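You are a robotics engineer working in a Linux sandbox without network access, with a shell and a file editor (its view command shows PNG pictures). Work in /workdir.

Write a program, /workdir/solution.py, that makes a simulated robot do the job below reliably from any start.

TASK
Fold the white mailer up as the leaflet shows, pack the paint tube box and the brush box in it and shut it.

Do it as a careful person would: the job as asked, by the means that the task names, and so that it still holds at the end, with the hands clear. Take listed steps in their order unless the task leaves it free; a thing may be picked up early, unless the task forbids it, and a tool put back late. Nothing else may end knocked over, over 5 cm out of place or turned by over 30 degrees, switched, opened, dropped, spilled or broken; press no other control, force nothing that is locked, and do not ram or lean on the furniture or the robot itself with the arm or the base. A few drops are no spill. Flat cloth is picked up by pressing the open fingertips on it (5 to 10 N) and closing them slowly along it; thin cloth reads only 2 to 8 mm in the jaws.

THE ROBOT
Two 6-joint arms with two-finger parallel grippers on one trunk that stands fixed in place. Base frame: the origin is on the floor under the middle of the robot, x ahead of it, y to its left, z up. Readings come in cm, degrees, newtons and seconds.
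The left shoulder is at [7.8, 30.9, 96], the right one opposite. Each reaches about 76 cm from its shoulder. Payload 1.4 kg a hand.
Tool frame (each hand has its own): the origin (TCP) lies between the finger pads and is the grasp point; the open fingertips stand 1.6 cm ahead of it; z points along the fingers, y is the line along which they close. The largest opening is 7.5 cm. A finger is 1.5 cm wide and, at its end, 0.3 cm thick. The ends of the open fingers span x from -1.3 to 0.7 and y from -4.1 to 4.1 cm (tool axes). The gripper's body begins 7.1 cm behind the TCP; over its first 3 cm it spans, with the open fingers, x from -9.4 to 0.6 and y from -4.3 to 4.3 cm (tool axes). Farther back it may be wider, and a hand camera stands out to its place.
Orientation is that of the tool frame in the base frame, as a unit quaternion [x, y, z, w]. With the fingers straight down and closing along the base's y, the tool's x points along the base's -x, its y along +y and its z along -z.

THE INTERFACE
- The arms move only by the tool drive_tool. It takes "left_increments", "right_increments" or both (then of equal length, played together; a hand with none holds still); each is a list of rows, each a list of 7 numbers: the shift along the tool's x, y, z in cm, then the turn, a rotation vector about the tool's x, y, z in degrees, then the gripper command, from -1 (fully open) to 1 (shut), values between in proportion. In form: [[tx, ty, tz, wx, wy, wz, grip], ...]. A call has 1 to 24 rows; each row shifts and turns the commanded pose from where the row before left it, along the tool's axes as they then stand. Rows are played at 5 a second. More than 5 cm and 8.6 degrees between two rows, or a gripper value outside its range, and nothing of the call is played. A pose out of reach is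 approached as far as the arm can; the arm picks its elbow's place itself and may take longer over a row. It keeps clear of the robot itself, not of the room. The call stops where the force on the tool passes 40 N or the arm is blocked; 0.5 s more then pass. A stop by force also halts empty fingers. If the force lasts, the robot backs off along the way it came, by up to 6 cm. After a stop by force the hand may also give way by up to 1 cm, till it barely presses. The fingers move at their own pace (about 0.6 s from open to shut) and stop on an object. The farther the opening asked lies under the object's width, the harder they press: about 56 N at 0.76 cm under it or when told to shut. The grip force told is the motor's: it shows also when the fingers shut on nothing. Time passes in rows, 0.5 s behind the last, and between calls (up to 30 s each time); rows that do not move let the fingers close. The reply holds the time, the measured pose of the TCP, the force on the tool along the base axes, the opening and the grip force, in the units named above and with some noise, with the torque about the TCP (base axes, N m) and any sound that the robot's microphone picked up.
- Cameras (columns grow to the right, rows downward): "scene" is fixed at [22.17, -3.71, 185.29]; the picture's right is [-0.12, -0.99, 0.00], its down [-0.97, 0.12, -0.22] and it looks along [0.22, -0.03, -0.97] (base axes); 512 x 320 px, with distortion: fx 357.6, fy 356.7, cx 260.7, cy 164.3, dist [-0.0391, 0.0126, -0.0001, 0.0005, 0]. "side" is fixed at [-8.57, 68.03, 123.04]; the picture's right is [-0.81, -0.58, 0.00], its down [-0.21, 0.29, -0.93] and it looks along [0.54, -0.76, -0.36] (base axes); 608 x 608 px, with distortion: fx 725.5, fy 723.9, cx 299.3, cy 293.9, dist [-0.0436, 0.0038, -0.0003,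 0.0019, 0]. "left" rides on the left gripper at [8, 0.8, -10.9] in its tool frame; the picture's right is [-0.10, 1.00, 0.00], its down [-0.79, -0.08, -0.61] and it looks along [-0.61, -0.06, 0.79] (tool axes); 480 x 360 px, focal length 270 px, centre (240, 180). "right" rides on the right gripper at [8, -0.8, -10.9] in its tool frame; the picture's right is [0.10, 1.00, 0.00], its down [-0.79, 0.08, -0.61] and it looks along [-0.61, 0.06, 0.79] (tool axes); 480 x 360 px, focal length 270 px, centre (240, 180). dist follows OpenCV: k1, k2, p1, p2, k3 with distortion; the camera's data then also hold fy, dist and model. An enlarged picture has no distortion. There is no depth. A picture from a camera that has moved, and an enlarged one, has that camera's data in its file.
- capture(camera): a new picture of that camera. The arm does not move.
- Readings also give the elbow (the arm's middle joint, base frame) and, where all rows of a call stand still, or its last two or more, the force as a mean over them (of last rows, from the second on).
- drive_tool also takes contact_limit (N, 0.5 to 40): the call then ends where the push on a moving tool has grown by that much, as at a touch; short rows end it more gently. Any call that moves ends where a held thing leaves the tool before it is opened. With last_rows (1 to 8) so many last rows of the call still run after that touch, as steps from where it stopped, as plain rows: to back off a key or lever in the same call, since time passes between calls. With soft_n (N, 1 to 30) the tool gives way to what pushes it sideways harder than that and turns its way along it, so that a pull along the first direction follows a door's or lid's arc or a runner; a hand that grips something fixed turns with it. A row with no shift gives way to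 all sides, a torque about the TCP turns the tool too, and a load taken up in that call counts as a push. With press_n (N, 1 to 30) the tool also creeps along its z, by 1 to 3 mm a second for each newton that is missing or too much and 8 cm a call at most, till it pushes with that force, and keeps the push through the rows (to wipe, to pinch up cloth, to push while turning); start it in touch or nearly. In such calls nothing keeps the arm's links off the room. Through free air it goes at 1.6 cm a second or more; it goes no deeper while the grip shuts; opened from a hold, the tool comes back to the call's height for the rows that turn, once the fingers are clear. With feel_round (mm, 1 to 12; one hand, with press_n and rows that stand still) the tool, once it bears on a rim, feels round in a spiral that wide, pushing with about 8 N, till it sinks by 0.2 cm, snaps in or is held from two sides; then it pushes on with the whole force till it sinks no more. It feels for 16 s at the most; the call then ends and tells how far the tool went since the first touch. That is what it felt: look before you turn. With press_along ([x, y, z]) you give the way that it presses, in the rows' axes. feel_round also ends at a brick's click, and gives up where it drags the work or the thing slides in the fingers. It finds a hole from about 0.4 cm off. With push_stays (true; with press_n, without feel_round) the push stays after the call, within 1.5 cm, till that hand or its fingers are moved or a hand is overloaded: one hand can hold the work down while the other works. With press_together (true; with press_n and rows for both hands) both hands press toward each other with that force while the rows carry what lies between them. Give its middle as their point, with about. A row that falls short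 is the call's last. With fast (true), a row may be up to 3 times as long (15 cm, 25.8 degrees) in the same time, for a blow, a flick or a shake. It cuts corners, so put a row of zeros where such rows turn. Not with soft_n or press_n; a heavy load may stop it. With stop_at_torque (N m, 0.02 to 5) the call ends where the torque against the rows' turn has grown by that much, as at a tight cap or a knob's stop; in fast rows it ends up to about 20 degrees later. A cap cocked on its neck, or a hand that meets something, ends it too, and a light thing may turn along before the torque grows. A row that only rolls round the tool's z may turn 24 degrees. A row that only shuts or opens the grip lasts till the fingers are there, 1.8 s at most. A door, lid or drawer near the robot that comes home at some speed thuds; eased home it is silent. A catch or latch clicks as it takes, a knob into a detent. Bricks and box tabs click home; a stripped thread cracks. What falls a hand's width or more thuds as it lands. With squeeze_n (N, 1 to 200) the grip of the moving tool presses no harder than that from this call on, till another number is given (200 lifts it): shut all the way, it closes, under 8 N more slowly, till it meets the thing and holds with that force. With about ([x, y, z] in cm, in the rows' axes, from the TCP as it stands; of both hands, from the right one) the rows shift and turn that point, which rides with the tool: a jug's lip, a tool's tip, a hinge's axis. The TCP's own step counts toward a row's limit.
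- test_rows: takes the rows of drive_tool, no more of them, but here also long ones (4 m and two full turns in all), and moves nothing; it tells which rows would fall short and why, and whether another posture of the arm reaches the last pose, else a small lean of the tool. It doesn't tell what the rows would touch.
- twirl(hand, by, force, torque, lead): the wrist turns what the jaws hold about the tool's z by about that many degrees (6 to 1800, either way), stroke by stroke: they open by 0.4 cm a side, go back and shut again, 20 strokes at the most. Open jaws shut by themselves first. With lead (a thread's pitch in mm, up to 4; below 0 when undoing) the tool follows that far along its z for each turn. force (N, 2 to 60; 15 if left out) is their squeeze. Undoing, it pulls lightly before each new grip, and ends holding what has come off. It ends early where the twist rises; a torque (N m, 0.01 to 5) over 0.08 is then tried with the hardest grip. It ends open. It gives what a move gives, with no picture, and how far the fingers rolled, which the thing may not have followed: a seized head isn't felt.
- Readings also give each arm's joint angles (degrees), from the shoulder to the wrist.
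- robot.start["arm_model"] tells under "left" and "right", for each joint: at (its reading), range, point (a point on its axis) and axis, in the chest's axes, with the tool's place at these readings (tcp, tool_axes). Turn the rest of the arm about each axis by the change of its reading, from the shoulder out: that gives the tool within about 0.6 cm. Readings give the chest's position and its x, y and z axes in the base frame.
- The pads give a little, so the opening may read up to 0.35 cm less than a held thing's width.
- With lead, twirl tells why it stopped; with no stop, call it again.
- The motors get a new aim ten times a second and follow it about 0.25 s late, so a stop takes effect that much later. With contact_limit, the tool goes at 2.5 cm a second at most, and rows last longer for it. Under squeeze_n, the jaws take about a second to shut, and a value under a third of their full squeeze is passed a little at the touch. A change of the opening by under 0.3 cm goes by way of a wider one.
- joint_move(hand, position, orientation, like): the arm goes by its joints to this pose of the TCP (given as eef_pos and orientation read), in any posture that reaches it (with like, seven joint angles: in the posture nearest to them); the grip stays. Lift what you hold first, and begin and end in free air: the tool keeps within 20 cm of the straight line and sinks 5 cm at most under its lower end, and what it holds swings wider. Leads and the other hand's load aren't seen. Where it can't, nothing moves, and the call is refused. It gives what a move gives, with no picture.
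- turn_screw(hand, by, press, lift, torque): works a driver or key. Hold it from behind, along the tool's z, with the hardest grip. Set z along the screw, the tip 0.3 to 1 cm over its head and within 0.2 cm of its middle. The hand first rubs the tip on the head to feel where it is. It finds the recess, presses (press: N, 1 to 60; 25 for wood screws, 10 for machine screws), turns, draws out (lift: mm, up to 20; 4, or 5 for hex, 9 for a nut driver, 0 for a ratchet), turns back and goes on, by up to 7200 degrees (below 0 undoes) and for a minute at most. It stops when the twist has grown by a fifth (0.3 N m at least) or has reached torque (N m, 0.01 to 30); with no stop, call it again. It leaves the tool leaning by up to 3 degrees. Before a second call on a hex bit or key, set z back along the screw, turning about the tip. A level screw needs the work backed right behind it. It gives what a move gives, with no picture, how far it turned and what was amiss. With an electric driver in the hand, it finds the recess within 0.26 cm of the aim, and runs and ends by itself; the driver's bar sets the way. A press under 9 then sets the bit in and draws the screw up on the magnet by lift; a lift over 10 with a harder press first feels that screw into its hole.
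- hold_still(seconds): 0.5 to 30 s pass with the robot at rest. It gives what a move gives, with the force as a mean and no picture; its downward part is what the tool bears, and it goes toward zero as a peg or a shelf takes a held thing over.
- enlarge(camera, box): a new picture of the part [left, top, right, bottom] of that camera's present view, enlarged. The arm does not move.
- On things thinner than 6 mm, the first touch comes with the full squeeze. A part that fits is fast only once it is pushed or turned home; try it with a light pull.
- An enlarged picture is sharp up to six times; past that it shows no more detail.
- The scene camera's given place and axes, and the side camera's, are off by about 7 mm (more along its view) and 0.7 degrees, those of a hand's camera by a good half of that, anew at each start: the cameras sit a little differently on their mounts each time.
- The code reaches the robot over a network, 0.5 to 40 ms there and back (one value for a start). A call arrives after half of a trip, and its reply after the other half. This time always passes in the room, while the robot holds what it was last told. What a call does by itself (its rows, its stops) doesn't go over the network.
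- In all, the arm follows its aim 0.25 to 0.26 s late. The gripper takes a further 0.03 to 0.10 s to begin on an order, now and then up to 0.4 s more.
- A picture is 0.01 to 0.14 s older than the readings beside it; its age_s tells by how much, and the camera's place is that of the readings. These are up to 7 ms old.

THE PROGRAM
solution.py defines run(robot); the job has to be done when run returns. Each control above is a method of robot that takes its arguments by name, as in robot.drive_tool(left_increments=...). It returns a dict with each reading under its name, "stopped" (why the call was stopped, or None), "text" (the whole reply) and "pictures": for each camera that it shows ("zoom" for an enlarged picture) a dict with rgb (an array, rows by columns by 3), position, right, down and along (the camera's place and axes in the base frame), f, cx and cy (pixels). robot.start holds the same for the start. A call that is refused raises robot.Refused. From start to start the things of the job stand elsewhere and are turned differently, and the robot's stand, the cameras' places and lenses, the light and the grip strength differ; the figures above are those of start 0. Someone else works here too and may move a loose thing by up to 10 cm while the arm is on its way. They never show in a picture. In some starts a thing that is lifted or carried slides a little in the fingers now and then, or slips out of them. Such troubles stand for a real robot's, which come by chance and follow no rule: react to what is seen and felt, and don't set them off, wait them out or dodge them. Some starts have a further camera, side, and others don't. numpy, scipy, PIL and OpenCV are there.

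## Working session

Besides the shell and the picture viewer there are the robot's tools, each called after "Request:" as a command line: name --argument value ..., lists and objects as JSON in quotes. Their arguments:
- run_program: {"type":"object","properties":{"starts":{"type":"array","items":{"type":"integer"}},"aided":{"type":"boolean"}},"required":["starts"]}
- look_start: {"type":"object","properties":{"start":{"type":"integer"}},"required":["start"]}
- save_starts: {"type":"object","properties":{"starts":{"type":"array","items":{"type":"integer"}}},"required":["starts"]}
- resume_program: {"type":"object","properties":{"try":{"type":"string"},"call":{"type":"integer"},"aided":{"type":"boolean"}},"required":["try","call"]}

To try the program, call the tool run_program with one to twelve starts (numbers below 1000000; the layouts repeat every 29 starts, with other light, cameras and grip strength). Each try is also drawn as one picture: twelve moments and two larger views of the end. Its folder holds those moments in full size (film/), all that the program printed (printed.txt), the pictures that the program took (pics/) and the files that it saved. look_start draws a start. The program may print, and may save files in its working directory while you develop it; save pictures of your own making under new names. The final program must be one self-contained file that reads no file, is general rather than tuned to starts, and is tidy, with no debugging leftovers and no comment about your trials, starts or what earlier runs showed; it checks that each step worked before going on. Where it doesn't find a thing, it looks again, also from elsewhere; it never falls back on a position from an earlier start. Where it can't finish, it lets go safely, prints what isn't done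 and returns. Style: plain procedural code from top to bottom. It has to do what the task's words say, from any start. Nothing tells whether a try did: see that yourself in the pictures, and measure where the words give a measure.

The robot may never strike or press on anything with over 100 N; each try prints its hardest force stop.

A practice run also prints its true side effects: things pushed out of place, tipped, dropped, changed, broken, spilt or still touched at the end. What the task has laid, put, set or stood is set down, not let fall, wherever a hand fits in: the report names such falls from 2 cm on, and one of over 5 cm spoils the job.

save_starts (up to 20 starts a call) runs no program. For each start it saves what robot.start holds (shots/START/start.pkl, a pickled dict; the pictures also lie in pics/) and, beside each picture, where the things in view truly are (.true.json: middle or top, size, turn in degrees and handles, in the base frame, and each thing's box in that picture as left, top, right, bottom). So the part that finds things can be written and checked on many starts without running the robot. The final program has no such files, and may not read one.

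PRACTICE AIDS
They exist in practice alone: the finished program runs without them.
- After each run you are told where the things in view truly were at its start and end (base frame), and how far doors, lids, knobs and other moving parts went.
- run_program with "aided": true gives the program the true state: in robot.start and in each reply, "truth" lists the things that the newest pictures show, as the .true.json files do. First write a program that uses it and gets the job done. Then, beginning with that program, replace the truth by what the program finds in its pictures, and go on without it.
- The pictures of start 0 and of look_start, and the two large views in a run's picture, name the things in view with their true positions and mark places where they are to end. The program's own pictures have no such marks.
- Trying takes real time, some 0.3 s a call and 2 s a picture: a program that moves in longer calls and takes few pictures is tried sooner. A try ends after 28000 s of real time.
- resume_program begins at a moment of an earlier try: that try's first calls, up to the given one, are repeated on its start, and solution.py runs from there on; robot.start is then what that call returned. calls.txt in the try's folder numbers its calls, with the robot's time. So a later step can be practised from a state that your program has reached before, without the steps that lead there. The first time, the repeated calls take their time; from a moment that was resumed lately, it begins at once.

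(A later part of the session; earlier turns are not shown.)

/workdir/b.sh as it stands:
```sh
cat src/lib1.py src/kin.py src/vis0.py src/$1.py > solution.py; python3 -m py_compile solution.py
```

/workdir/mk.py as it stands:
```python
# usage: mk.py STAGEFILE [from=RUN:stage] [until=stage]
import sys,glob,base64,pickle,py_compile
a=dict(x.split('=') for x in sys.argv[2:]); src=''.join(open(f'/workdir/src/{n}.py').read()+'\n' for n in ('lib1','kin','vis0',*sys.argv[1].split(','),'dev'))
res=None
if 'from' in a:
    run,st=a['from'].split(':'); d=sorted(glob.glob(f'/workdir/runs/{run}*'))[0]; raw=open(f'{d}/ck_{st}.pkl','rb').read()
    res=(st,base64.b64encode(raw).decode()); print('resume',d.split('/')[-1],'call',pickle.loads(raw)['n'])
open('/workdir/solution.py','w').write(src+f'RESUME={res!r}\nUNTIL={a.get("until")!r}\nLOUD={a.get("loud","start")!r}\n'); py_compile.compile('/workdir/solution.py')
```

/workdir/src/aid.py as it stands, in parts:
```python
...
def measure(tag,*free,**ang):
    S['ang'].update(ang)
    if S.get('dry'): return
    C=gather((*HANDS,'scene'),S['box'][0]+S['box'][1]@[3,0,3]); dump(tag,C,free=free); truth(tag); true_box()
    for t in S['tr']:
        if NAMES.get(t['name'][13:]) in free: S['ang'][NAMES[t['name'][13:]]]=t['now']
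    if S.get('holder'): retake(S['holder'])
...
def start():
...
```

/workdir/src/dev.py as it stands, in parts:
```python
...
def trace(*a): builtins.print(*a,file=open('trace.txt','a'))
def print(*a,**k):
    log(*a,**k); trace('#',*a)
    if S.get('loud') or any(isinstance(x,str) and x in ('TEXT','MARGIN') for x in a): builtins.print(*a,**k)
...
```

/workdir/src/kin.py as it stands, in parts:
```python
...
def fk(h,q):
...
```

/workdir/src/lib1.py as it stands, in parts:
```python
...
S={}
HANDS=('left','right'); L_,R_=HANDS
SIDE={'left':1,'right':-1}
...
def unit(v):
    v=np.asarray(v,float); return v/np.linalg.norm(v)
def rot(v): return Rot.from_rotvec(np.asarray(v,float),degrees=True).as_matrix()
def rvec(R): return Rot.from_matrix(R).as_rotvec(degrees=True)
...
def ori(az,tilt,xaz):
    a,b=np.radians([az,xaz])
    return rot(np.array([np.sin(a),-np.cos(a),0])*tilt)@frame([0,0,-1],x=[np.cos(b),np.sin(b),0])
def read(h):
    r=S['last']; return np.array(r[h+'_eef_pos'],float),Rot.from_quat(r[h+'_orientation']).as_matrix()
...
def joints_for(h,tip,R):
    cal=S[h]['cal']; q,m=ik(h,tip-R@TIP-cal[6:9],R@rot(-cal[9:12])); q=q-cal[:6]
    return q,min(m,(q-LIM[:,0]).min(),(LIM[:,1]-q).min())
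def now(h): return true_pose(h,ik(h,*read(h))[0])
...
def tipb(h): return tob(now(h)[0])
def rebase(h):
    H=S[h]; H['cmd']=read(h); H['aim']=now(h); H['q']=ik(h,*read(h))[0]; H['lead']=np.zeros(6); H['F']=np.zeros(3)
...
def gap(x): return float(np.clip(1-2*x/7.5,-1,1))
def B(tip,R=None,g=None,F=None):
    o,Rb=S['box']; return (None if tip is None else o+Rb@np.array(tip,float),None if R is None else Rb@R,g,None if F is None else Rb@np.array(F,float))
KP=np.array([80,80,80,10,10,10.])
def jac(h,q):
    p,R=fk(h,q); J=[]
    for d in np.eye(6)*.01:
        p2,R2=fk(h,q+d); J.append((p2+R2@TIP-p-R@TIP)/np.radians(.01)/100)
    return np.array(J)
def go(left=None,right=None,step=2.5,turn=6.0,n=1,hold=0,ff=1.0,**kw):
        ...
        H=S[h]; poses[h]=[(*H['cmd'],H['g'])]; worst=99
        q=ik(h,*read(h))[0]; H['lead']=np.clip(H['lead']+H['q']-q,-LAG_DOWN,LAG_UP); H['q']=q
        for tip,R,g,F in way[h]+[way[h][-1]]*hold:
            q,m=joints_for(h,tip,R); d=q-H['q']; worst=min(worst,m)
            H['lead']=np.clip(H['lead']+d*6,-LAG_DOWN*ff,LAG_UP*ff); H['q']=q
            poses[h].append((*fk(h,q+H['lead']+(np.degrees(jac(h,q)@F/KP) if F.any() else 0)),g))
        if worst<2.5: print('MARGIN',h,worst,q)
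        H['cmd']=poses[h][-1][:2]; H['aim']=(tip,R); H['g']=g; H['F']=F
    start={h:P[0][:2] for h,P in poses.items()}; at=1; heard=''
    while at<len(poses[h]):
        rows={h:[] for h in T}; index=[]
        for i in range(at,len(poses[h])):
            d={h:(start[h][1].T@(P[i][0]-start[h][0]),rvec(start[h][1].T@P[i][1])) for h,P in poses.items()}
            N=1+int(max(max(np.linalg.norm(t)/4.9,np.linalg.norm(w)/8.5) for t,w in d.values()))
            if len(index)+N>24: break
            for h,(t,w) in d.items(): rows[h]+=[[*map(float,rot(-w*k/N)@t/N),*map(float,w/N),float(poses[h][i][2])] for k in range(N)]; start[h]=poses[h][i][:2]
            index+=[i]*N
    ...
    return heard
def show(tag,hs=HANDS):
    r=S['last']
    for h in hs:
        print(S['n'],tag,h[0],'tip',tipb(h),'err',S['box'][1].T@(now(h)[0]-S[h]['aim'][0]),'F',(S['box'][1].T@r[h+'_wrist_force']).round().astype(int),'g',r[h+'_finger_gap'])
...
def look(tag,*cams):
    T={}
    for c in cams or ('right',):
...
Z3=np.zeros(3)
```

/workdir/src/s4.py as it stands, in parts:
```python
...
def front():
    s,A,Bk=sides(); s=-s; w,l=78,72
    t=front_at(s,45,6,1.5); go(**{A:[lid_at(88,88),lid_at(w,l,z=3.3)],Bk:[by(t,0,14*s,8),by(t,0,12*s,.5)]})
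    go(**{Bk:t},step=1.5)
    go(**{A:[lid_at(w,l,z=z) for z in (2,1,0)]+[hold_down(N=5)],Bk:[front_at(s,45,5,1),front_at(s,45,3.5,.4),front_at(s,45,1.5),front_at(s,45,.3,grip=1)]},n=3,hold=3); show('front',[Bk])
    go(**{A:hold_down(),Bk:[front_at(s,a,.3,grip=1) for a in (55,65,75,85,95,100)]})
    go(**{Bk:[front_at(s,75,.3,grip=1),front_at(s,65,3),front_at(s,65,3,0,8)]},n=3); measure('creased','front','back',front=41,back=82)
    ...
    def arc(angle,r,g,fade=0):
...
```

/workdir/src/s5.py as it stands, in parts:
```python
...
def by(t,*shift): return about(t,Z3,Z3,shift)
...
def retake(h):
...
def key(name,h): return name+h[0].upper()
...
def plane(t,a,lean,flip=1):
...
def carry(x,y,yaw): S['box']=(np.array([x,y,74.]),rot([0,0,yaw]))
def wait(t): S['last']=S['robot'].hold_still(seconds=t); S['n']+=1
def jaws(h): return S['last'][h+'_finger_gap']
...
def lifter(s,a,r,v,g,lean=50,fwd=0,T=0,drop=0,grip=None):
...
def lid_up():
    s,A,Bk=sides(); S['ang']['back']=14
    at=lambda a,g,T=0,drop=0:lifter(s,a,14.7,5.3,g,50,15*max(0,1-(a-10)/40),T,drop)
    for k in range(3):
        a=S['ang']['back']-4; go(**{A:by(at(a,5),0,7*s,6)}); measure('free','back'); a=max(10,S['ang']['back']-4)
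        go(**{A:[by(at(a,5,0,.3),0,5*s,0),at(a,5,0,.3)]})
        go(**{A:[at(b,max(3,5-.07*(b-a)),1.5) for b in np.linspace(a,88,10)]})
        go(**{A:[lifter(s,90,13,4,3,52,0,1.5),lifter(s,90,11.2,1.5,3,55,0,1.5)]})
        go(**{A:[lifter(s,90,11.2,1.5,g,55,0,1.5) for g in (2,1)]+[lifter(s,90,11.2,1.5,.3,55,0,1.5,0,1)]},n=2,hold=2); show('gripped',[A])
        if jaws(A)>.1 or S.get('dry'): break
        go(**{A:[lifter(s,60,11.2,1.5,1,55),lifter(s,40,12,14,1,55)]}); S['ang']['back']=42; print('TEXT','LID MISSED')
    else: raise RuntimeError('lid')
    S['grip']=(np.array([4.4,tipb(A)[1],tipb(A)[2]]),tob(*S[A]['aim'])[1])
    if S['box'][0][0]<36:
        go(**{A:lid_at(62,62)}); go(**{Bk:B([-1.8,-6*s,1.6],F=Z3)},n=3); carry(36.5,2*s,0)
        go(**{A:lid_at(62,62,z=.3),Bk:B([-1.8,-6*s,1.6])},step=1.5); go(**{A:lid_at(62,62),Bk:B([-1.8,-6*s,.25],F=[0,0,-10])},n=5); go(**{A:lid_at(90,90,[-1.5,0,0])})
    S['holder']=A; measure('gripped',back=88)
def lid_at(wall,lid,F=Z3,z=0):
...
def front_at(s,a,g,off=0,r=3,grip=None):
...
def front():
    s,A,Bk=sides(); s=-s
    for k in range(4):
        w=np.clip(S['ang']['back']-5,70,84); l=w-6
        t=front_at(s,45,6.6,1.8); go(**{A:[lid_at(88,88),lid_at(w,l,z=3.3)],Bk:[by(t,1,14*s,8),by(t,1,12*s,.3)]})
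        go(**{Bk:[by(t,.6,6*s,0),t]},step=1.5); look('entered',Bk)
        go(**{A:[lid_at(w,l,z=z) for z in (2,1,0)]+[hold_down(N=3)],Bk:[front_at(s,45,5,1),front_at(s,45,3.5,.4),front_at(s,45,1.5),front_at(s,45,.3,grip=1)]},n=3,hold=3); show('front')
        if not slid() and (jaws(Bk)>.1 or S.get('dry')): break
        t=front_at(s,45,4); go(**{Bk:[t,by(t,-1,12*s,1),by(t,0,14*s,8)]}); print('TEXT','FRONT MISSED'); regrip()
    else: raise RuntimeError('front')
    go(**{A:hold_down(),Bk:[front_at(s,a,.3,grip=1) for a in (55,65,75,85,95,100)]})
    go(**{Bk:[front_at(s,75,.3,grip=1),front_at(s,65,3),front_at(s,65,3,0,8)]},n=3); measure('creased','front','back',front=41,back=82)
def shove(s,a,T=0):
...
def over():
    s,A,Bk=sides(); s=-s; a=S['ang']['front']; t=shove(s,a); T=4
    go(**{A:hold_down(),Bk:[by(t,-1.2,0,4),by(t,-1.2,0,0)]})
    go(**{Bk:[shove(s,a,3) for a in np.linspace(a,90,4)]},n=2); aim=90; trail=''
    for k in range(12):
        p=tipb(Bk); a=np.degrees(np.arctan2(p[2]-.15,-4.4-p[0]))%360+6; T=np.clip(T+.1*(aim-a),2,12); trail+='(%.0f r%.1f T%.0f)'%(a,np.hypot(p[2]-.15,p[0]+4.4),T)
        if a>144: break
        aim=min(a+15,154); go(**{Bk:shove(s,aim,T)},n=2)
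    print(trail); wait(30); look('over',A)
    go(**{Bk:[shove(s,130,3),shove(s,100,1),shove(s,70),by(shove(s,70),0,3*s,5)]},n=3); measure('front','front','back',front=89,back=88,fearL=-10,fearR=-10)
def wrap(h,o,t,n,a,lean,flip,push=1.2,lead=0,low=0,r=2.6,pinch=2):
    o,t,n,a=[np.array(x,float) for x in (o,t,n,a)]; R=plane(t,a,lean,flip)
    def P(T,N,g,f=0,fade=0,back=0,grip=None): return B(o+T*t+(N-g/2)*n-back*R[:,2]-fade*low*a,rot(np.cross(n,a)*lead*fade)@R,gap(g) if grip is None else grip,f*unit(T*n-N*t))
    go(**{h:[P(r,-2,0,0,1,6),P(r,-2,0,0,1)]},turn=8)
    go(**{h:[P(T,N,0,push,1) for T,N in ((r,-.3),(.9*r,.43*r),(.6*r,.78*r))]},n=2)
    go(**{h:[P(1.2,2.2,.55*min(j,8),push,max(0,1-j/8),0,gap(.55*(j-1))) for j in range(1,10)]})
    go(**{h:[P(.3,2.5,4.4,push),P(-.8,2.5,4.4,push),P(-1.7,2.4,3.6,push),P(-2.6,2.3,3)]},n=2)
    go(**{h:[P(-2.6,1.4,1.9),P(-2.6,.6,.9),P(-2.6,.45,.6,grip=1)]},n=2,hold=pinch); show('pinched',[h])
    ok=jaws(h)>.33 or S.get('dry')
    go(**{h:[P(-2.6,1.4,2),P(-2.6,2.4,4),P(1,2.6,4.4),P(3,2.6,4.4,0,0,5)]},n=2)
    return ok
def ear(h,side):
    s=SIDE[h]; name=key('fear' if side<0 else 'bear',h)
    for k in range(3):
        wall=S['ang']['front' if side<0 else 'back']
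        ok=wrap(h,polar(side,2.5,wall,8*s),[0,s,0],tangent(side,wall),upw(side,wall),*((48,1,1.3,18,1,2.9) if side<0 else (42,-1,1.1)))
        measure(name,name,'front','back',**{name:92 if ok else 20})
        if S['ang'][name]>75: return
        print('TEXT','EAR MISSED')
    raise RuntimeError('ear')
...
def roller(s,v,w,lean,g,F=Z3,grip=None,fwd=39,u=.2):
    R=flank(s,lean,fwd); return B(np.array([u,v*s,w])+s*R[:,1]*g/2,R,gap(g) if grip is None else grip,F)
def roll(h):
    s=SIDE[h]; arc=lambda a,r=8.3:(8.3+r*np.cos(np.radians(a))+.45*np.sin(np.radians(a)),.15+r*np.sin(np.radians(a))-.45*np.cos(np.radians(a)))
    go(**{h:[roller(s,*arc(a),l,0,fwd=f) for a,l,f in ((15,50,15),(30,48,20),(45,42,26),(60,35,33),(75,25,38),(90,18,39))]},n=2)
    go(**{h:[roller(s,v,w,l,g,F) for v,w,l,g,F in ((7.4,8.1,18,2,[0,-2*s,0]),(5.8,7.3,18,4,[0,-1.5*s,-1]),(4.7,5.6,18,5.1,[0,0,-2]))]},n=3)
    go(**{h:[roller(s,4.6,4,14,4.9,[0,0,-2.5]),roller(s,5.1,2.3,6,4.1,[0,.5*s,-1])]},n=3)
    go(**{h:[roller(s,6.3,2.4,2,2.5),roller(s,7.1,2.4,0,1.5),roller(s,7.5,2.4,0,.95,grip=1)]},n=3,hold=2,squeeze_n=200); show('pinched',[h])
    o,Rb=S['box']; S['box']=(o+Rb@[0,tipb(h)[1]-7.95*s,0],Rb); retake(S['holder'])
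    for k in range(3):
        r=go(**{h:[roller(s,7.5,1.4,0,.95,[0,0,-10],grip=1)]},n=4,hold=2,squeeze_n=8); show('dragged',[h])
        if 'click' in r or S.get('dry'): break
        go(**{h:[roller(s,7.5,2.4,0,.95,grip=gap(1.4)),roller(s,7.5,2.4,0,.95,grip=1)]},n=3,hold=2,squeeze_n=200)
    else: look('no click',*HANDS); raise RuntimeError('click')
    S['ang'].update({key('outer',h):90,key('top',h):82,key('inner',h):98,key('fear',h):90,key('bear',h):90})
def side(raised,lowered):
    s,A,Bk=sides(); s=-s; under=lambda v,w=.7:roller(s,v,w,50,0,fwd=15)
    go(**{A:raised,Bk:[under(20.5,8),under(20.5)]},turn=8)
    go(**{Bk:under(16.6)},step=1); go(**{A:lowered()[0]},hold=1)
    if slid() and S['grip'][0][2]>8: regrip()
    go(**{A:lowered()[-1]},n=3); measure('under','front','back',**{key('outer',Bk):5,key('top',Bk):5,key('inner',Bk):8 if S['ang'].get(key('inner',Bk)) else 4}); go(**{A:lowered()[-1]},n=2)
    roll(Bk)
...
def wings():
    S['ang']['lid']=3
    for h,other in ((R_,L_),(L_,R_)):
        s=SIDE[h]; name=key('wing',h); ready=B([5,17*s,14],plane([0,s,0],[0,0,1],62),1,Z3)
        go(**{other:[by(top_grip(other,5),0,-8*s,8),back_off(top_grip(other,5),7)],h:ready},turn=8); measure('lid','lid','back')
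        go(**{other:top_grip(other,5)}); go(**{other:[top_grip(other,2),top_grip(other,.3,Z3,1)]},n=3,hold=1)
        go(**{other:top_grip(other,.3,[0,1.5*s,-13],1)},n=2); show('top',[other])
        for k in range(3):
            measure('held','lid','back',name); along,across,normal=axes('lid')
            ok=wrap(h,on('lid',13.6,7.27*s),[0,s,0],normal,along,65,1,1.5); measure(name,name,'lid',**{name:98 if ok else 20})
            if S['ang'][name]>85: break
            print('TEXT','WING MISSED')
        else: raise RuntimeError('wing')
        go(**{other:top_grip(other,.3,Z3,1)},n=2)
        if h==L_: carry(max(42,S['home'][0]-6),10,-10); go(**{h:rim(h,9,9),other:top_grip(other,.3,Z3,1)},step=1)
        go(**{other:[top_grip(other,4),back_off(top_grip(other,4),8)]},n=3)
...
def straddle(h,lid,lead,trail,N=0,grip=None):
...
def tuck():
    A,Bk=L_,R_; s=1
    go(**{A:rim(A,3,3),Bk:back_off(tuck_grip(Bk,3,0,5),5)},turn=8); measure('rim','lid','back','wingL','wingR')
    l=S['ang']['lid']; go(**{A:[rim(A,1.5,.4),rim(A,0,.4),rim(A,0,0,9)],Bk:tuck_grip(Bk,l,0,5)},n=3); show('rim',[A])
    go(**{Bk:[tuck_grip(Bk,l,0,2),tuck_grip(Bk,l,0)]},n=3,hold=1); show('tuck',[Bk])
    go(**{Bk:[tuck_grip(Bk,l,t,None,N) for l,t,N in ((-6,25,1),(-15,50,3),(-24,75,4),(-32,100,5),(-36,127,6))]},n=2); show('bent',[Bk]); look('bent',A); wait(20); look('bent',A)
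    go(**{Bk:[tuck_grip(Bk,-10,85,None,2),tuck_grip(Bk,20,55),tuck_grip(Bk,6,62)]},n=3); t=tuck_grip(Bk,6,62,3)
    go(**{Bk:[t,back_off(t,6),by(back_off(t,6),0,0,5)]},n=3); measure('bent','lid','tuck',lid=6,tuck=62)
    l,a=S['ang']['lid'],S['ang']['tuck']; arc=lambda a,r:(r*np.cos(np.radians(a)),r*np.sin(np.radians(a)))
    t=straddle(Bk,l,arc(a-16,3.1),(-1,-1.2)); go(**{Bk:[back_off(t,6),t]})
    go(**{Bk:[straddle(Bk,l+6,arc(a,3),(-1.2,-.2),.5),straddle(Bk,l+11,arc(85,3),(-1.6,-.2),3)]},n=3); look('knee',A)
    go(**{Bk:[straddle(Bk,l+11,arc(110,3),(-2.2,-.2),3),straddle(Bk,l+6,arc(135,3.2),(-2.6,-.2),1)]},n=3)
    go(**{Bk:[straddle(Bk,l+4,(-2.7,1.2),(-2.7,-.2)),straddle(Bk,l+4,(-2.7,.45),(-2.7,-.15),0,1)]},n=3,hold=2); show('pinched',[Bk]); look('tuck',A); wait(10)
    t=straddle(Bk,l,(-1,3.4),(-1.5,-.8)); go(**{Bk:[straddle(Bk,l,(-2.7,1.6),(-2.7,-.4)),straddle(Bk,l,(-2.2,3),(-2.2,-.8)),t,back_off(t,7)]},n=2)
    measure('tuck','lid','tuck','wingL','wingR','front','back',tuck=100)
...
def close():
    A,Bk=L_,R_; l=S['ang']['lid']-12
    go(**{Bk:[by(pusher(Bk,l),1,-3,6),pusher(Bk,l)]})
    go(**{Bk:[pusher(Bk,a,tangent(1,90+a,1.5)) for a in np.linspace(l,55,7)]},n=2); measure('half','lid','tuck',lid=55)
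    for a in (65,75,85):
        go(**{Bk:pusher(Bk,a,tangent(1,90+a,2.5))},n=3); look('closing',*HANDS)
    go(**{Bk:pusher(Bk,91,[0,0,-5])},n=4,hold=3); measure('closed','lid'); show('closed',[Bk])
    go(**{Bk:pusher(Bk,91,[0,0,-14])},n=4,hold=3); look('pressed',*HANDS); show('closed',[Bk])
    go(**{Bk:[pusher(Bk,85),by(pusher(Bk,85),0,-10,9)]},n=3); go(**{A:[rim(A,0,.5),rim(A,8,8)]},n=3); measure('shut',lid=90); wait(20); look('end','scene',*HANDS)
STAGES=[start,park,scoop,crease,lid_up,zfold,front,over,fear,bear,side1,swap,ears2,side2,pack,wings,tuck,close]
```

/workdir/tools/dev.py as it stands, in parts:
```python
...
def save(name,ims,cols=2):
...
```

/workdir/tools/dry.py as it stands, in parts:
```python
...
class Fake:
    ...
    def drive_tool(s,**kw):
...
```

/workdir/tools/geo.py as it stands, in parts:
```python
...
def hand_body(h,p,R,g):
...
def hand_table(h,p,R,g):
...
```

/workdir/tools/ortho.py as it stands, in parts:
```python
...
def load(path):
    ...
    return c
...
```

View /workdir/v/b.png

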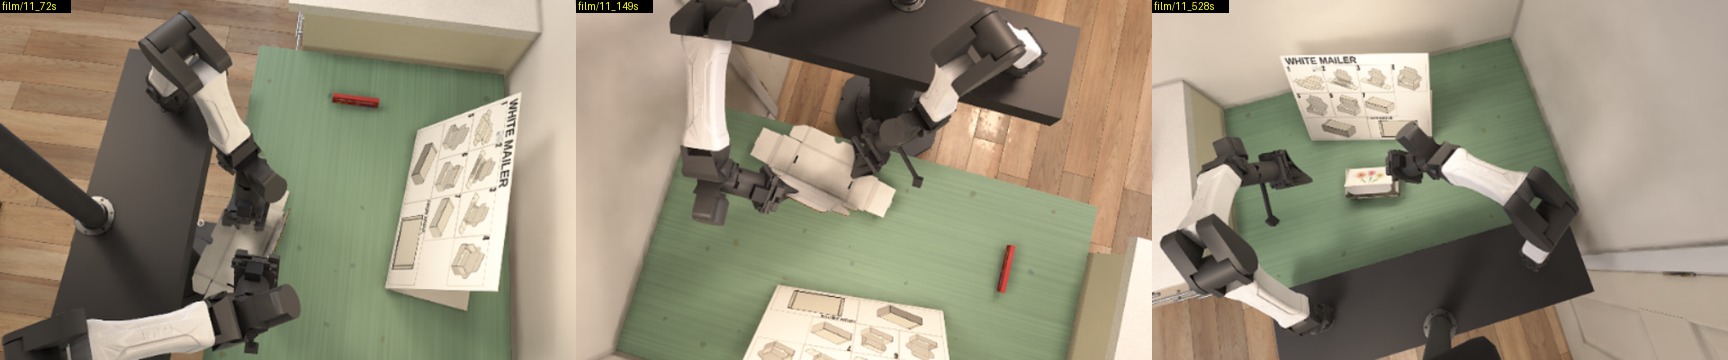

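```bash
cd /workdir; cat > tools/f1.py <<'E'
exec(open('/workdir/tools/geo.py').read())
exec(open('/workdir/src/s5.py').read().split('STAGES=')[0])
def amp(h,t):
    S[h]={'cal':np.zeros(12)}; q,m=joints_for(h,t[0],t[1]); p,R=fk(h,q); J=[]
    for d in np.eye(6)*.01:
        p2,R2=fk(h,q+d); J.append(np.r_[(p2-p)/100,np.radians(rvec(R2@R.T))]/np.radians(.01))
    A=np.linalg.inv(np.array(J))[:3]
    return q.round(),np.linalg.norm(A,axis=0).round(1), round(hand_body(h,p,R,5),1), round(hand_table(h,p,R,6.6),1)
carry(42.6,-9,-10)
t=front_at(1,45,6.6,1.8)
for k in (12,9,6,3,0): print(amp(L_,by(t,k/10,k,0)))
carry(29.8,-2,0)
for t in (lifter(-1,88,14.7,5.3,3),lifter(-1,90,13,4,3,52),lifter(-1,90,11.2,1.5,3,55)): print(amp(R_,t))
carry(41,9,10)
print(amp(R_,roller(-1,7.5,2,0,1)))
E
python3 tools/f1.py; grep -B3 -A3 "free\|down" runs/050_start4/log.txt | cut -c1-150 | tail -8; ls runs/050_start4/film runs/050_start2/film | tr '\n' ' '; tail -3 runs/050_start2/log.txt | cut -c1-200
```

```text
(array([ 27.,  33., 147., -53.,  61., -76.]), array([3.5, 5.2, 4.2, 5.7, 2.8, 2.4]), np.float64(9.5), np.float64(1.8))
(array([ 33.,  34., 145., -54.,  66., -73.]), array([3.4, 5.1, 4.3, 5.4, 2.8, 2.2]), np.float64(8.9), np.float64(1.8))
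(array([ 38.,  35., 143., -54.,  70., -69.]), array([3.3, 4.9, 4.3, 5.2, 2.7, 2. ]), np.float64(8.3), np.float64(1.8))
(array([ 43.,  36., 140., -53.,  74., -66.]), array([3.2, 4.7, 4.4, 5. , 2.7, 1.8]), np.float64(7.8), np.float64(1.8))
(array([ 48.,  38., 136., -52.,  78., -64.]), array([3. , 4.5, 4.4, 4.7, 2.6, 1.7]), np.float64(7.3), np.float64(1.8))
(array([ 23.,   5., 126.,  24.,  45., -55.]), array([3.3, 4.1, 4.8, 5.5, 1.4, 4.3]), np.float64(15.9), np.float64(15.2))
(array([ 25.,   7., 131.,  14.,  44., -53.]), array([3.4, 4.3, 4.7, 5.7, 1.6, 4.2]), np.float64(15.3), np.float64(12.9))
(array([ 28.,  11., 133.,   2.,  44., -47.]), array([3.3, 4.4, 4.6, 5.8, 1.8, 4. ]), np.float64(15.4), np.float64(10.2))
(array([ 46.,  40., 107.,  -0., 112.,  29.]), array([2.4, 3.8, 5.3, 4.1, 1.3, 2.2]), np.float64(12.7), np.float64(3.4))
31 in r tip [  1.6 -16.7   0.5] err [-0.1  0.6  0.2] F [-2 -3  2] g 3.08
34 scooped r tip [  2.4 -14.1   1. ] err [0.3 0.3 0.5] F [0 0 2] g 0.18
38 held Rin=20 Rout=3 Rtop=15 @31.0 8.3 74.2 y10 t1
== scoop at call 38, t=45
44 down Rin=21 Rout=4 Rtop=12 @29.6 -1.9 74.2 y0 t1
== crease at call 48, t=62
52 free back=14 @29.6 -1.9 74.1 y-1 t0
55 TEXT ['stopped in row 3 (right hand): the force on the tool passed its limit at 40 N (the readings are from after the stop); the commanded pose is 
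runs/050_start2/film: 00_0s.png 01_16s.png 02_23s.png 03_38s.png 04_48s.png 05_56s.png 06_69s.png 07_74s.png 08_88s.png 09_102s.png 10_133s.png 11_149s.png  runs/050_start4/film: 00_0s.png 01_6s.png 02_16s.png 03_24s.png 04_30s.png 05_38s.png 06_44s.png 07_51s.png 08_56s.png 09_62s.png 10_71s.png 11_72s.png 89 regrip back=84 @43.1 -9.0 74.1 y-10 t0
== zfold at call 91, t=143
93 TEXT ['stopped in row 10 (left hand): the force on the tool passed its limit at 40 N (the readings are from after the stop); the commanded pose is now the measured one']
```

```bash
cd /workdir; python3 - <<'E'
from PIL import Image
ims=[Image.open(f'runs/050_start4/film/{n}.png').convert('RGB') for n in ('10_71s','11_72s')]+[Image.open('runs/050_start2/film/11_149s.png').convert('RGB')]
print(ims[0].size)
M=Image.new('RGB',(1500,500))
for k,(i,b) in enumerate(zip(ims,((190,170,390,370),(190,170,390,370),(150,100,350,300)))): M.paste(i.crop(b).resize((500,500),Image.LANCZOS),(500*k,0))
M.save('v/b.png')
E
tail -5 runs/050_start4/calls.txt runs/050_start2/calls.txt runs/050_start15/calls.txt
```

```text
(640, 400)tail: option used in invalid context -- 5
```

View /workdir/v/b.png

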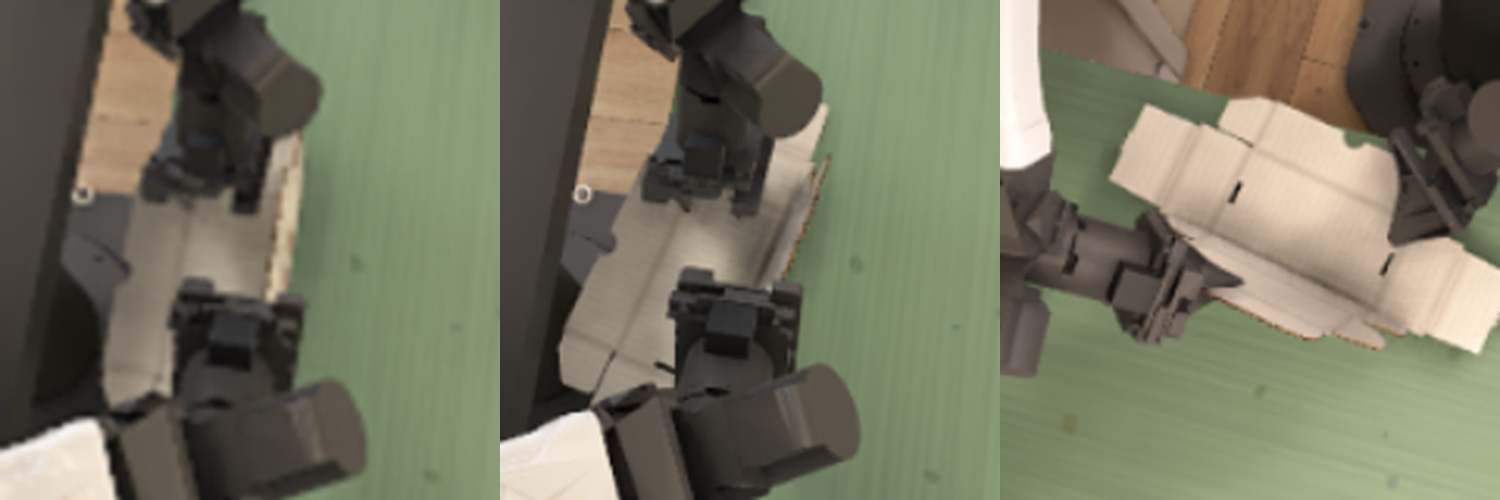

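```bash
cd /workdir; cat > src/x2.py <<'E'
def exp():
    S['box']=(np.array([30.,0,74]),np.eye(3)); R=ori(0,0,180); S['may_stop']=True
    go(left=B([5,25,5],R,1),right=B([5,-30,5],R,1)); show('air')
    go(left=B([5,25,0],R,1,[0,0,-10]),n=4); show('press')
    for k in range(3):
        r=S['last']=S['robot'].drive_tool(right_increments=[[0,0,4.9,0,0,0,1]]*4); print('TEXT',r['stopped'],'|',r['text'].split('\n')[-3:]); show('after')
        if r['stopped']: break
    rebase(R_); wait(1); show('waited')
    go(right=B([5,-30,5],R,1,Z3),left=B([5,25,5],R,1,Z3)); show('air')
    go(right=B([5,-26,8],R,1,Z3),left=B([5,22,8],R,1,Z3)); show('air')
STAGES=[exp]
E
python3 mk.py aid,x2 loud=exp
```

```text
(no output)
```

Request:
run_program --starts '[0]' --aided true

```text
start 0: the program crashed; ended at 6 s after 3 calls; force stops 1, the hardest at 40 N; side effects: none; picture: runs/051_start0/film.png
truly, at the start (base frame, cm): white mailer middle [41.1, -4.9, 74.1], turned -91.0 degrees; paint tube box middle [55.9, -25.3, 76.0], turned -133.0 degrees; white mailer inside top [41.5, -4.9, 74.3], turned -91.0 degrees; brush box middle [56.6, 11.4, 75.5], turned -61.0 degrees; white mailer right inner wall middle [40.9, -21.2, 74.1], turned to 0.0 degrees (shut 90.0, open 0.0); white mailer left inner wall middle [41.3, 11.4, 74.1], turned to -0.0 degrees (shut 90.0, open 0.0); white mailer left wall top middle [41.2, 8.7, 74.1], turned to -0.0 degrees (shut 90.0, open 0.0); white mailer right wall top middle [40.9, -18.5, 74.1], turned to -0.0 degrees (shut 90.0, open 0.0)
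truly, at the end (base frame, cm): white mailer middle [41.1, -4.9, 74.1], turned -91.0 degrees; paint tube box middle [55.9, -25.3, 76.0], turned -133.0 degrees; white mailer inside top [41.5, -4.9, 74.3], turned -91.0 degrees; brush box middle [56.6, 11.4, 75.5], turned -61.0 degrees; white mailer right inner wall middle [40.9, -21.2, 74.1], turned to 0.0 degrees (shut 90.0, open 0.0); white mailer right wall top middle [40.9, -18.5, 74.1], turned to -0.0 degrees (shut 90.0, open 0.0); white mailer right front ear middle [34.3, -14.6, 74.1], turned to -0.0 degrees (shut 90.0, open 0.0); white mailer right outer wall middle [40.9, -15.7, 74.1], turned to -0.0 degrees (shut 90.0, open 0.0); white mailer left inner wall middle [41.3, 11.4, 74.1], turned to -0.0 degrees (shut 90.0, open 0.0); white mailer left wall top middle [41.2, 8.7, 74.1], turned to -0.0 degrees (shut 90.0, open 0.0); white mailer right back ear middle [47.6, -14.8, 74.1], turned to 0.0 degrees (shut 90.0, open 0.0); white mailer left front ear middle [34.5, 5.1, 74.1], turned to -0.0 degrees (shut 90.0, open 0.0); white mailer left outer wall middle [41.2, 5.9, 74.1], turned to -0.0 degrees (shut 90.0, open 0.0); white mailer left back ear middle [47.9, 4.9, 74.1], turned to 0.0 degrees (shut 90.0, open 0.0); white mailer right lid wing middle [54.5, -14.0, 74.1], turned to 0.0 degrees (shut 90.0, open 0.0); white mailer front wall middle [34.3, -4.8, 74.1], turned to 0.0 degrees (shut 90.0, open 0.0)
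truly, parts that move: white mailer right inner wall turns from 90 (shut) to 0 (open) degrees: 0 at the start, 0 to 0 on the way, 0 at the end; white mailer left inner wall turns from 90 (shut) to 0 (open) degrees: -0 at the start, -0 to -0 on the way, -0 at the end; white mailer left wall top turns from 90 (shut) to 0 (open) degrees: -0 at the start, -0 to -0 on the way, -0 at the end; white mailer right wall top turns from 90 (shut) to 0 (open) degrees: -0 at the start, -0 to -0 on the way, -0 at the end; white mailer right front ear turns from 90 (shut) to 0 (open) degrees: -0 at the start, -0 to -0 on the way, -0 at the end; white mailer right outer wall turns from 90 (shut) to 0 (open) degrees: -0 at the start, -0 to -0 on the way, -0 at the end; white mailer right back ear turns from 90 (shut) to 0 (open) degrees: 0 at the start, 0 to 0 on the way, 0 at the end; white mailer left front ear turns from 90 (shut) to 0 (open) degrees: -0 at the start, -0 to -0 on the way, -0 at the end
1 air l tip [ 5.1 24.7  5.1] err [ 0.1 -0.3  0.1] F [-1  1  1] g 0.01
1 air r tip [  5.  -29.9   5. ] err [-0.   0.1 -0. ] F [ 0 -1  1] g 0.02
2 press l tip [ 4.6 25.1 -0.1] err [-0.4  0.1 -0.1] F [-1 -1 14] g 0.01
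2 press r tip [  5.  -29.9   5. ] err [-0.   0.1 -0. ] F [0 0 1] g 0.02
TEXT stopped in row 3 (right hand): the force on the tool passed its limit at 40 N (the readings are from after the stop); the commanded pose is now the measured one | ['chest axes: [[1.0, 0.0, 0.0], [0.0, 1.0, 0.0], [0.0, 0.0, 1.0]]', 'stops so far: 1, the hardest at 40 N', 'stopped in row 3 (right hand): the force on the tool passed its limit at 40 N (the readings are from after the stop); the commanded pose is now the measured one']
2 after l tip [ 4.6 25.   0.1] err [-0.4  0.   0.1] F [0 0 0] g 0.01
2 after r tip [  5.1 -29.8   0.1] err [ 0.1  0.2 -4.9] F [1 1 0] g 0.02
Traceback (most recent call last):
  File "solution.py", line 381, in run
    f(); checkpoint(f.__name__)
    ~^^
  File "solution.py", line 359, in exp
    rebase(R_); wait(1); show('waited')
                ^^^^
NameError: name 'wait' is not defined
```

```bash
cd /workdir; for k in 0 13; do grep -B9 "EAR MISSED" runs/050_start$k/trace.txt | sed 's/ r \[.*//' | cut -c1-110; grep -A7 "EAR MISSED" runs/050_start$k/trace.txt | sed 's/ r \[.*//' | cut -c1-110; done;  grep -B9 "WING MISSED" runs/050_start7/trace.txt | cut -c1-150; grep -h " front back" runs/050*/log.txt
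```

```text
104 l [-6.6  6.1  8.5] e[-0.2  0.1 -0. ] F[ 1  0 -1] g0.01
105 l [-6.6 10.9  1.6] e[-0.1 -0.   0.1] F[-1  1  1] g0.01
106 l [-3.4 10.   1.1] e[-1.2  0.3 -0.6] F[-3  1  1] g0.01
107 l [-5.4  9.6  2.1] e[-0.9  0.4 -0.5] F[-2  2  0] g4.34
108 l [-5.6  6.6  1.8] e[-1.9  1.2 -0.8] F[-5  4  2] g2.99
109 l [-4.9  5.7  2.3] e[-0.5  0.3 -0.4] F[1 0 0] g0.00
# 109 pinched l tip [-4.9  5.7  2.3] err [-0.5  0.3 -0.4] F [1 0 0] g 0.0
110 l [-4.5 14.6  6.1] e[-0.2 -0.1  0.1] F[ 1  0 -1] g4.39
# 113 fearL back=90 front=87 Lfe=14 @41.1 -9.3 74.2 y-11 t0
# TEXT EAR MISSED
# TEXT EAR MISSED
114 l [-6.6 11.1  1.5] e[-0.1  0.2 -0.1] F[-1  1  0] g0.01
115 l [-2.5  9.9  1.6] e[-0.3  0.1 -0.1] F[-2  2  1] g0.01
116 l [-4.2  9.2  2.8] e[ 0.3 -0.   0.1] F[-1  1 -1] g4.39
117 l [-3.8  5.7  2.6] e[-0.1  0.3 -0.1] F[-2  2  0] g3.03
118 l [-4.3  5.5  2.6] e[ 0.   0.1 -0.1] F[2 0 0] g0.55
# 118 pinched l tip [-4.3  5.5  2.6] err [ 0.   0.1 -0.1] F [2 0 0] g 0.55
119 l [-4.5 14.7  6. ] e[-0.3  0.   0. ] F[0 0 0] g4.38
104 l [-6.7  6.   8.7] e[-0.1  0.   0.3] F[0 0 0] g0.00
105 l [-6.7 10.8  1.8] e[-0.2 -0.1  0.2] F[0 1 1] g0.00
106 l [-3.6  9.9  1.1] e[-1.4  0.2 -0.7] F[-4  3  2] g0.00
107 l [-5.3  9.4  2.4] e[-0.7  0.2 -0.2] F[-2  0 -1] g4.38
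108 l [-5.5  6.4  2.1] e[-1.7  1.  -0.6] F[-5  3  1] g2.95
109 l [-4.7  5.6  2.5] e[-0.3  0.2 -0.1] F[ 1  0 -1] g0.00
# 109 pinched l tip [-4.7  5.6  2.5] err [-0.3  0.2 -0.1] F [ 1  0 -1] g 0.0
110 l [-4.5 14.7  6. ] e[-0.2 -0.  -0. ] F[-1  0 -1] g4.36
# 113 fearL back=91 front=87 Lfe=15 lid=-3 @42.0 -9.7 74.2 y-12 t0
# TEXT EAR MISSED
# TEXT EAR MISSED
114 l [-6.7 10.9  1.8] e[-0.2 -0.   0.2] F[-1  1  1] g0.00
115 l [-2.5  9.7  1.7] e[-0.3  0.  -0.1] F[-2  3  1] g0.00
116 l [-4.1  9.3  2.9] e[0.4 0.1 0.3] F[-1  1  0] g4.37
117 l [-3.7  5.8  2.8] e[0.1 0.4 0.1] F[-1  1  0] g3.01
118 l [-4.4  5.6  2.6] e[-0.   0.2 -0.1] F[1 0 0] g0.54
# 118 pinched l tip [-4.4  5.6  2.6] err [-0.   0.2 -0.1] F [1 0 0] g 0.54
119 l [-4.5 14.5  6.2] e[-0.2 -0.2  0.2] F[ 0 -1 -1] g4.44
# 229 held back=86 front=80 Lbe=89 Lin=100 Lout=89 Ltop=79 Rbe=89 Rtop=80 @39.7 -0.9 74.2 y0 t0
230 l [ 5.3  0.9 11.8] e[-0.  -0.1 -0.3] F[ 0  1 13] g0.19 r [  7.3 -10.1  10.1] e[ 0.3 -0.2  0.9] F[-1  0  1] g0.00
231 l [ 5.2  0.9 11.8] e[-0.1 -0.1 -0.2] F[ 0  1 13] g0.19 r [ 4.  -9.6  9.4] e[ 1.1 -0.7  0. ] F[ 3 -3 -1] g0.00
232 l [ 5.1  0.9 11.8] e[-0.2 -0.1 -0.3] F[ 0  1 12] g0.22 r [ 5.7 -9.2  9.5] e[ 0.8 -0.7  0.1] F[ 0 -1  0] g4.43
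233 l [ 5.1  0.9 11.8] e[-0.3 -0.1 -0.3] F[-1  2 12] g0.22 r [ 6.6 -6.8  9.5] e[ 2.4 -2.2  0.2] F[ 3 -6  1] g2.95
234 l [ 5.   1.  11.8] e[-0.4  0.  -0.3] F[ 0  1 13] g0.20 r [ 5.4 -5.5  9.5] e[ 0.6 -0.8  0.1] F[ 0 -1  0] g0.03
# 234 pinched r tip [ 5.4 -5.5  9.5] err [ 0.6 -0.8  0.1] F [ 0 -1  0] g 0.03
235 l [ 4.4  0.9 11.8] e[-0.9 -0.1 -0.3] F[ 0  3 13] g0.22 r [  4.9 -15.1  11.7] e[ 0.2 -0.3  0.2] F[-1  1  0] g4.43
# 238 wingR back=88 front=80 Lbe=89 Lin=100 Lout=90 Ltop=79 Rbe=89 Rwing=17 Rtop=80 @38.6 -0.6 74.2 y-4 t0
# TEXT WING MISSED
103 front back=88 front=87 Lfe=-9 @40.6 -9.0 74.2 y-10 t0
103 front back=87 front=86 @41.2 9.3 74.2 y11 t0
103 front back=87 front=87 Lfe=-8 @41.3 -9.2 74.2 y-11 t0
103 front back=86 front=86 lid=3 Rfe=-6 @43.4 9.1 74.2 y9 t0
107 front back=88 front=85 @38.2 9.3 74.2 y9 t0
```

```bash
cd /workdir; python3 - <<'E'
s=open('src/lib1.py').read()
a=s.index("    start={h:P[0][:2]"); b=s.index("def show(")
new='''    start={h:P[0][:2] for h,P in poses.items()}; at=1; heard=''; count=len(poses[h]); stops=0
    while at<count:
        rows={h:[] for h in poses}; index=[]
        for i in range(at,count):
            d={h:(start[h][1].T@(P[i][0]-start[h][0]),rvec(start[h][1].T@P[i][1])) for h,P in poses.items()}
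            N=1+int(max(max(np.linalg.norm(t)/4.9,np.linalg.norm(w)/8.5) for t,w in d.values()))
            if stops and not index: N=min(24,4*N)
            if len(index)+N>24: break
            for h,(t,w) in d.items(): rows[h]+=[[*map(float,rot(-w*k/N)@t/N),*map(float,w/N),float(poses[h][i][2])] for k in range(N)]; start[h]=poses[h][i][:2]
            index+=[i]*N
        r=S['last']=S['robot'].drive_tool(**{h+'_increments':rows[h] for h in rows},**kw); S['n']+=1; at=index[-1]+1; heard+=r['text']
        odd=[l for l in r['text'].split('\\n') if not l.startswith(('clock','left_','right_','chest','truth','left joints allow','right joints allow','stops so far'))]
        if odd: print(S['n'],'TEXT' if 'click' not in odd[0] else '',[o[:110] for o in odd])
        if r['stopped']:
            stops+=1; show('STOP'); look('stop',*HANDS); assert stops<3
            at=index[int(re.search(r'row (\\d+)',r['stopped'])[1])-1]; start={h:read(h) for h in HANDS}
            for h in HANDS: poses.setdefault(h,[(*S[h]['cmd'],S[h]['g'])]*count)
        elif 'out of reach' in r['text']:
            for h in T:
                try: S['last']=S['robot'].joint_move(hand=h,position=list(r[h+'_eef_pos']),orientation=list(r[h+'_orientation'])); S['n']+=1; rebase(h); S[h]['cmd']=(np.array(r[h+'_eef_pos']),Rot.from_quat(r[h+'_orientation']).as_matrix())
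                except S['robot'].Refused as e: print('TEXT',e); rebase(h)
            break
    if not S.get('dry'): trace(S['n'],*['%s %s e%s F%s g%.2f'%(h[0],tipb(h),S['box'][1].T@(now(h)[0]-S[h]['aim'][0]),(S['box'][1].T@r[h+'_wrist_force']).round().astype(int),r[h+'_finger_gap']) for h in HANDS])
    return heard
def servo(h,skip=(0,0,0),tol=.3,times=3,limit=5):
    k=S['box'][1]@np.array(skip,float); extra=np.zeros(3)
    for _ in range(times):
        e=S[h]['aim'][0]-now(h)[0]; e-=k*(k@e)
        if np.linalg.norm(e)<tol or S.get('dry'): break
        J=jac(h,S[h]['q']); d=np.linalg.solve(100*J.T@(J/KP[:,None])+.12*np.eye(3),.75*e)
        d=(extra+d)*min(1,limit/np.linalg.norm(extra+d))-extra; extra=extra+d; go(**{h:(None,None,None,S[h]['F']+d)},n=2)
    return S['box'][1].T@extra
'''
open('src/lib1.py','w').write(s[:a]+new+s[b:])
s=open('src/s5.py').read()
def sub(name,new):
    global s
    a=s.index('def '+name+'('); b=min(x for x in (s.find('\ndef ',a),s.find('\nSTAGES',a)) if x>0)+1
    s=s[:a]+new.lstrip('\n')+s[b:]
sub('wrap','''
def wrap(h,o,t,n,a,lean,flip,push=1.2,lead=0,low=0,r=2.6,pinch=2):
    o,t,n,a=[np.array(x,float) for x in (o,t,n,a)]; R=plane(t,a,lean,flip)
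    def P(T,N,g,f=0,fade=0,back=0,grip=None): return B(o+T*t+(N-g/2)*n-back*R[:,2]-fade*low*a,rot(np.cross(n,a)*lead*fade)@R,gap(g) if grip is None else grip,f*unit(T*n-N*t))
    go(**{h:[P(r,-2,0,0,1,6),P(r,-2,0,0,1)]},turn=8)
    go(**{h:[P(T,N,0,push,1) for T,N in ((r,-.3),(.9*r,.43*r),(.6*r,.78*r))]},n=2)
    go(**{h:[P(1.3,2.2,.55*min(j,8),push,max(0,1-j/8),0,gap(.55*(j-1))) for j in range(1,10)]})
    for T,N in ((1.3,2.2),(.4,2.5),(-.8,2.5)):
        if T<1: go(**{h:P(T,N,4.4,push)},n=3)
        push=np.clip(push+servo(h,a,.4,2)@unit(T*n-N*t),.5,4.5)
    go(**{h:[P(-1.7,2.4,3.6,.6*push),P(-2.6,2.3,3)]},n=2)
    go(**{h:[P(-2.6,1.4,1.9),P(-2.6,.6,.9),P(-2.6,.45,.6,grip=1)]},n=2,hold=pinch); show('pinched',[h])
    ok=jaws(h)>.33 or S.get('dry')
    go(**{h:[P(-2.6,1.4,2),P(-2.6,2.4,4),P(1,2.6,4.4),P(3,2.6,4.4,0,0,5)]},n=2)
    return ok
''')
s=s.replace("(48,1,1.3,18,1,2.9)","(48,1,1.6,18,1,2.9)").replace("along,65,1,1.5)","along,65,1,1.8)")
sub('roll','''
def roll(h):
    s=SIDE[h]; arc=lambda a,r=8.3:(8.3+r*np.cos(np.radians(a))+.45*np.sin(np.radians(a)),.15+r*np.sin(np.radians(a))-.45*np.cos(np.radians(a)))
    go(**{h:[roller(s,*arc(a),l,0,fwd=f) for a,l,f in ((15,50,15),(30,48,20),(45,42,26),(60,35,33),(75,25,38),(90,18,39))]},n=2)
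    go(**{h:[roller(s,v,w,l,g,F) for v,w,l,g,F in ((7.4,8.1,18,2,[0,-2*s,0]),(5.8,7.3,18,4,[0,-1.5*s,-1]),(4.7,5.6,18,5.1,[0,0,-2]))]},n=3)
    go(**{h:[roller(s,4.6,4,12,4.9,[0,0,-2.5]),roller(s,5.1,2.3,0,4.1,[0,.5*s,-1])]},n=3)
    for k,(squeeze,push) in enumerate(((8,10),(8,14),(5,10),(12,18),(8,14),(4,10))):
        r=go(**{h:[roller(s,6.3,2.3,-3,2.5),roller(s,7.1,2.4,-1,1.5),roller(s,7.5,2.5,2,.95,grip=1)]},n=3,hold=2,squeeze_n=200); show('pinched',[h])
        if jaws(h)<1.15 and 'click' not in r:
            o,Rb=S['box']; S['box']=(o+Rb@[0,tipb(h)[1]-7.95*s,0],Rb); retake(S['holder'])
            r=go(**{h:[roller(s,7.5,1.5,0,.95,[0,0,-push],grip=1)]},n=4,hold=2,squeeze_n=squeeze); show('dragged',[h])
        w=tipb(h)[2]; r+=go(**{h:roller(s,7.5,min(w,2.5),0,.95,grip=1)},n=3)
        if 'click' in r or S.get('dry'): break
        look('unclicked',h); print('TEXT','NO CLICK',jaws(h))
        r=go(**{h:[roller(s,6.9,w,0,1.9),roller(s,6.3,2.3,-4,3)]},n=3,hold=10,squeeze_n=200); look('opened',h)
        if 'click' in r: break
    else: raise RuntimeError('click')
    S['ang'].update({key('outer',h):90,key('top',h):82,key('inner',h):98,key('fear',h):90,key('bear',h):90})
''')
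s=s.replace("t=front_at(s,45,6.6,1.8); go(**{A:[lid_at(88,88),lid_at(w,l,z=3.3)],Bk:[by(t,1,14*s,8),by(t,1,12*s,.3)]})\n        go(**{Bk:[by(t,.6,6*s,0),t]},step=1.5); look('entered',Bk)","t=front_at(s,45,6,1.5); go(**{A:[lid_at(88,88),lid_at(w,l,z=3.3)],Bk:[by(t,0,14*s,8),by(t,0,12*s,.5)]})\n        go(**{Bk:t},step=1.3); look('entered',Bk)")
s=s.replace("lifter(s,90,11.2,1.5,3,55,0,1.5)]})\n","lifter(s,90,11.2,1.5,3,55,0,1.5)]},step=.7)\n")
s=s.replace("if a>144: break\n        aim=min(a+15,154)","if a>121: break\n        aim=min(a+15,130)").replace("wait(30); look('over',A)","wait(10); look('over',A)").replace("go(**{Bk:[shove(s,130,3),shove(s,100,1),shove(s,70),by(shove(s,70),0,3*s,5)]},n=3); measure('front','front','back',front=89","go(**{Bk:[shove(s,100,2),shove(s,78,1),shove(s,55),by(shove(s,55),0,3*s,5)]},n=3); measure('front','front','back',front=67")
s=s.replace("    l,a=S['ang']['lid'],S['ang']['tuck']; arc","    if round(S['home'][0])%2: print('variant B'); return\n    l,a=S['ang']['lid'],S['ang']['tuck']; arc")
s=s.replace("""    go(**{Bk:[straddle(Bk,l+4,(-2.7,1.2),(-2.7,-.2)),straddle(Bk,l+4,(-2.7,.45),(-2.7,-.15),0,1)]},n=3,hold=2); show('pinched',[Bk]); look('tuck',A); wait(10)
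""","""    go(**{Bk:[straddle(Bk,l+4,(-2.7,1.2),(-2.7,-.2))]},n=3); show('pinched',[Bk]); look('tuck',A)
""")
s=s.replace("STAGES=[","""def square():
    f,b=S['ang']['front'],S['ang']['back']
    fr=lambda off,F=0,z=0:B([-4.4-4.87*np.cos(np.radians(f))-.8-off,1.4,3.3+z],plane([0,1,0],[0,0,1],50),1,[F,0,0])
    bk=lambda off,F=0,z=0:B([4.4+4.87*np.cos(np.radians(b))+.8+off,3,3.3+z],plane([0,-1,0],[0,0,1],50),1,[-F,0,0])
    go(**{L_:[by(fr(1.5),0,6,7),fr(1.5)],R_:[by(bk(1.5),1,-9,9),by(bk(1.5),1,-9,2),bk(1.5)]})
    go(**{L_:fr(0,2),R_:bk(0,2)},n=4)
    for F in (6,10,14,18):
        go(**{L_:fr(0,F),R_:bk(0,F)},n=5); show('square'); look('square',*HANDS)
    go(**{L_:[fr(0),fr(1.5),by(fr(1.5),0,6,7)],R_:[bk(0),bk(1.5),by(bk(1.5),1,-9,4)]},n=3); measure('squared','lid'); wait(20); look('end','scene',*HANDS)
STAGES=[""").replace("tuck,close]","tuck,close,square]").replace("measure('shut',lid=90); wait(20); look('end','scene',*HANDS)","measure('shut','front','back','lid',lid=90)")
open('src/s5.py','w').write(s)
E
python3 mk.py aid,s5 loud=none; python3 tools/dry.py 0 7 4; for k in 0 1 2 3 4 5 6 7 8 9 10 11 12 13 14 15 16 17 18 19; do python3 -c "
import json;t=[t for t in json.load(open('shots/$k/pics/000_scene.true.json'))['things'] if t['name']=='white mailer'][0];print($k,t['centre'][:2],round(t['centre'][0])%2,end=' | ')"; done
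```

```text
start 0 [41.1 -4.9] rows 1366 calls 224
   side2:0 hh 0.7 wrists
start 7 [28.4  5. ] rows 1426 calls 237
   side2:0 hh -0.0 wrists
start 4 [32.   8.4] rows 1428 calls 236
   side2:0 hh 0.3 wrists
0 [41.1, -4.9] 1 | 1 [46.3, 4.8] 0 | 2 [48.6, 7.9] 1 | 3 [46.5, 9.5] 0 | 4 [32.0, 8.4] 0 | 5 [37.4, 7.3] 1 | 6 [45.8, -4.6] 0 | 7 [28.4, 5.0] 0 | 8 [31.9, -2.1] 0 | 9 [42.7, 1.8] 1 | 10 [37.7, -2.8] 0 | 11 [40.1, 12.0] 0 | 12 [36.7, 13.3] 1 | 13 [43.4, -4.2] 1 | 14 [29.6, 8.1] 0 | 15 [49.0, 3.8] 1 | 16 [46.7, 13.9] 1 | 17 [38.4, 11.6] 0 | 18 [33.4, 14.0] 1 | 19 [42.1, -0.9] 0 | 
```

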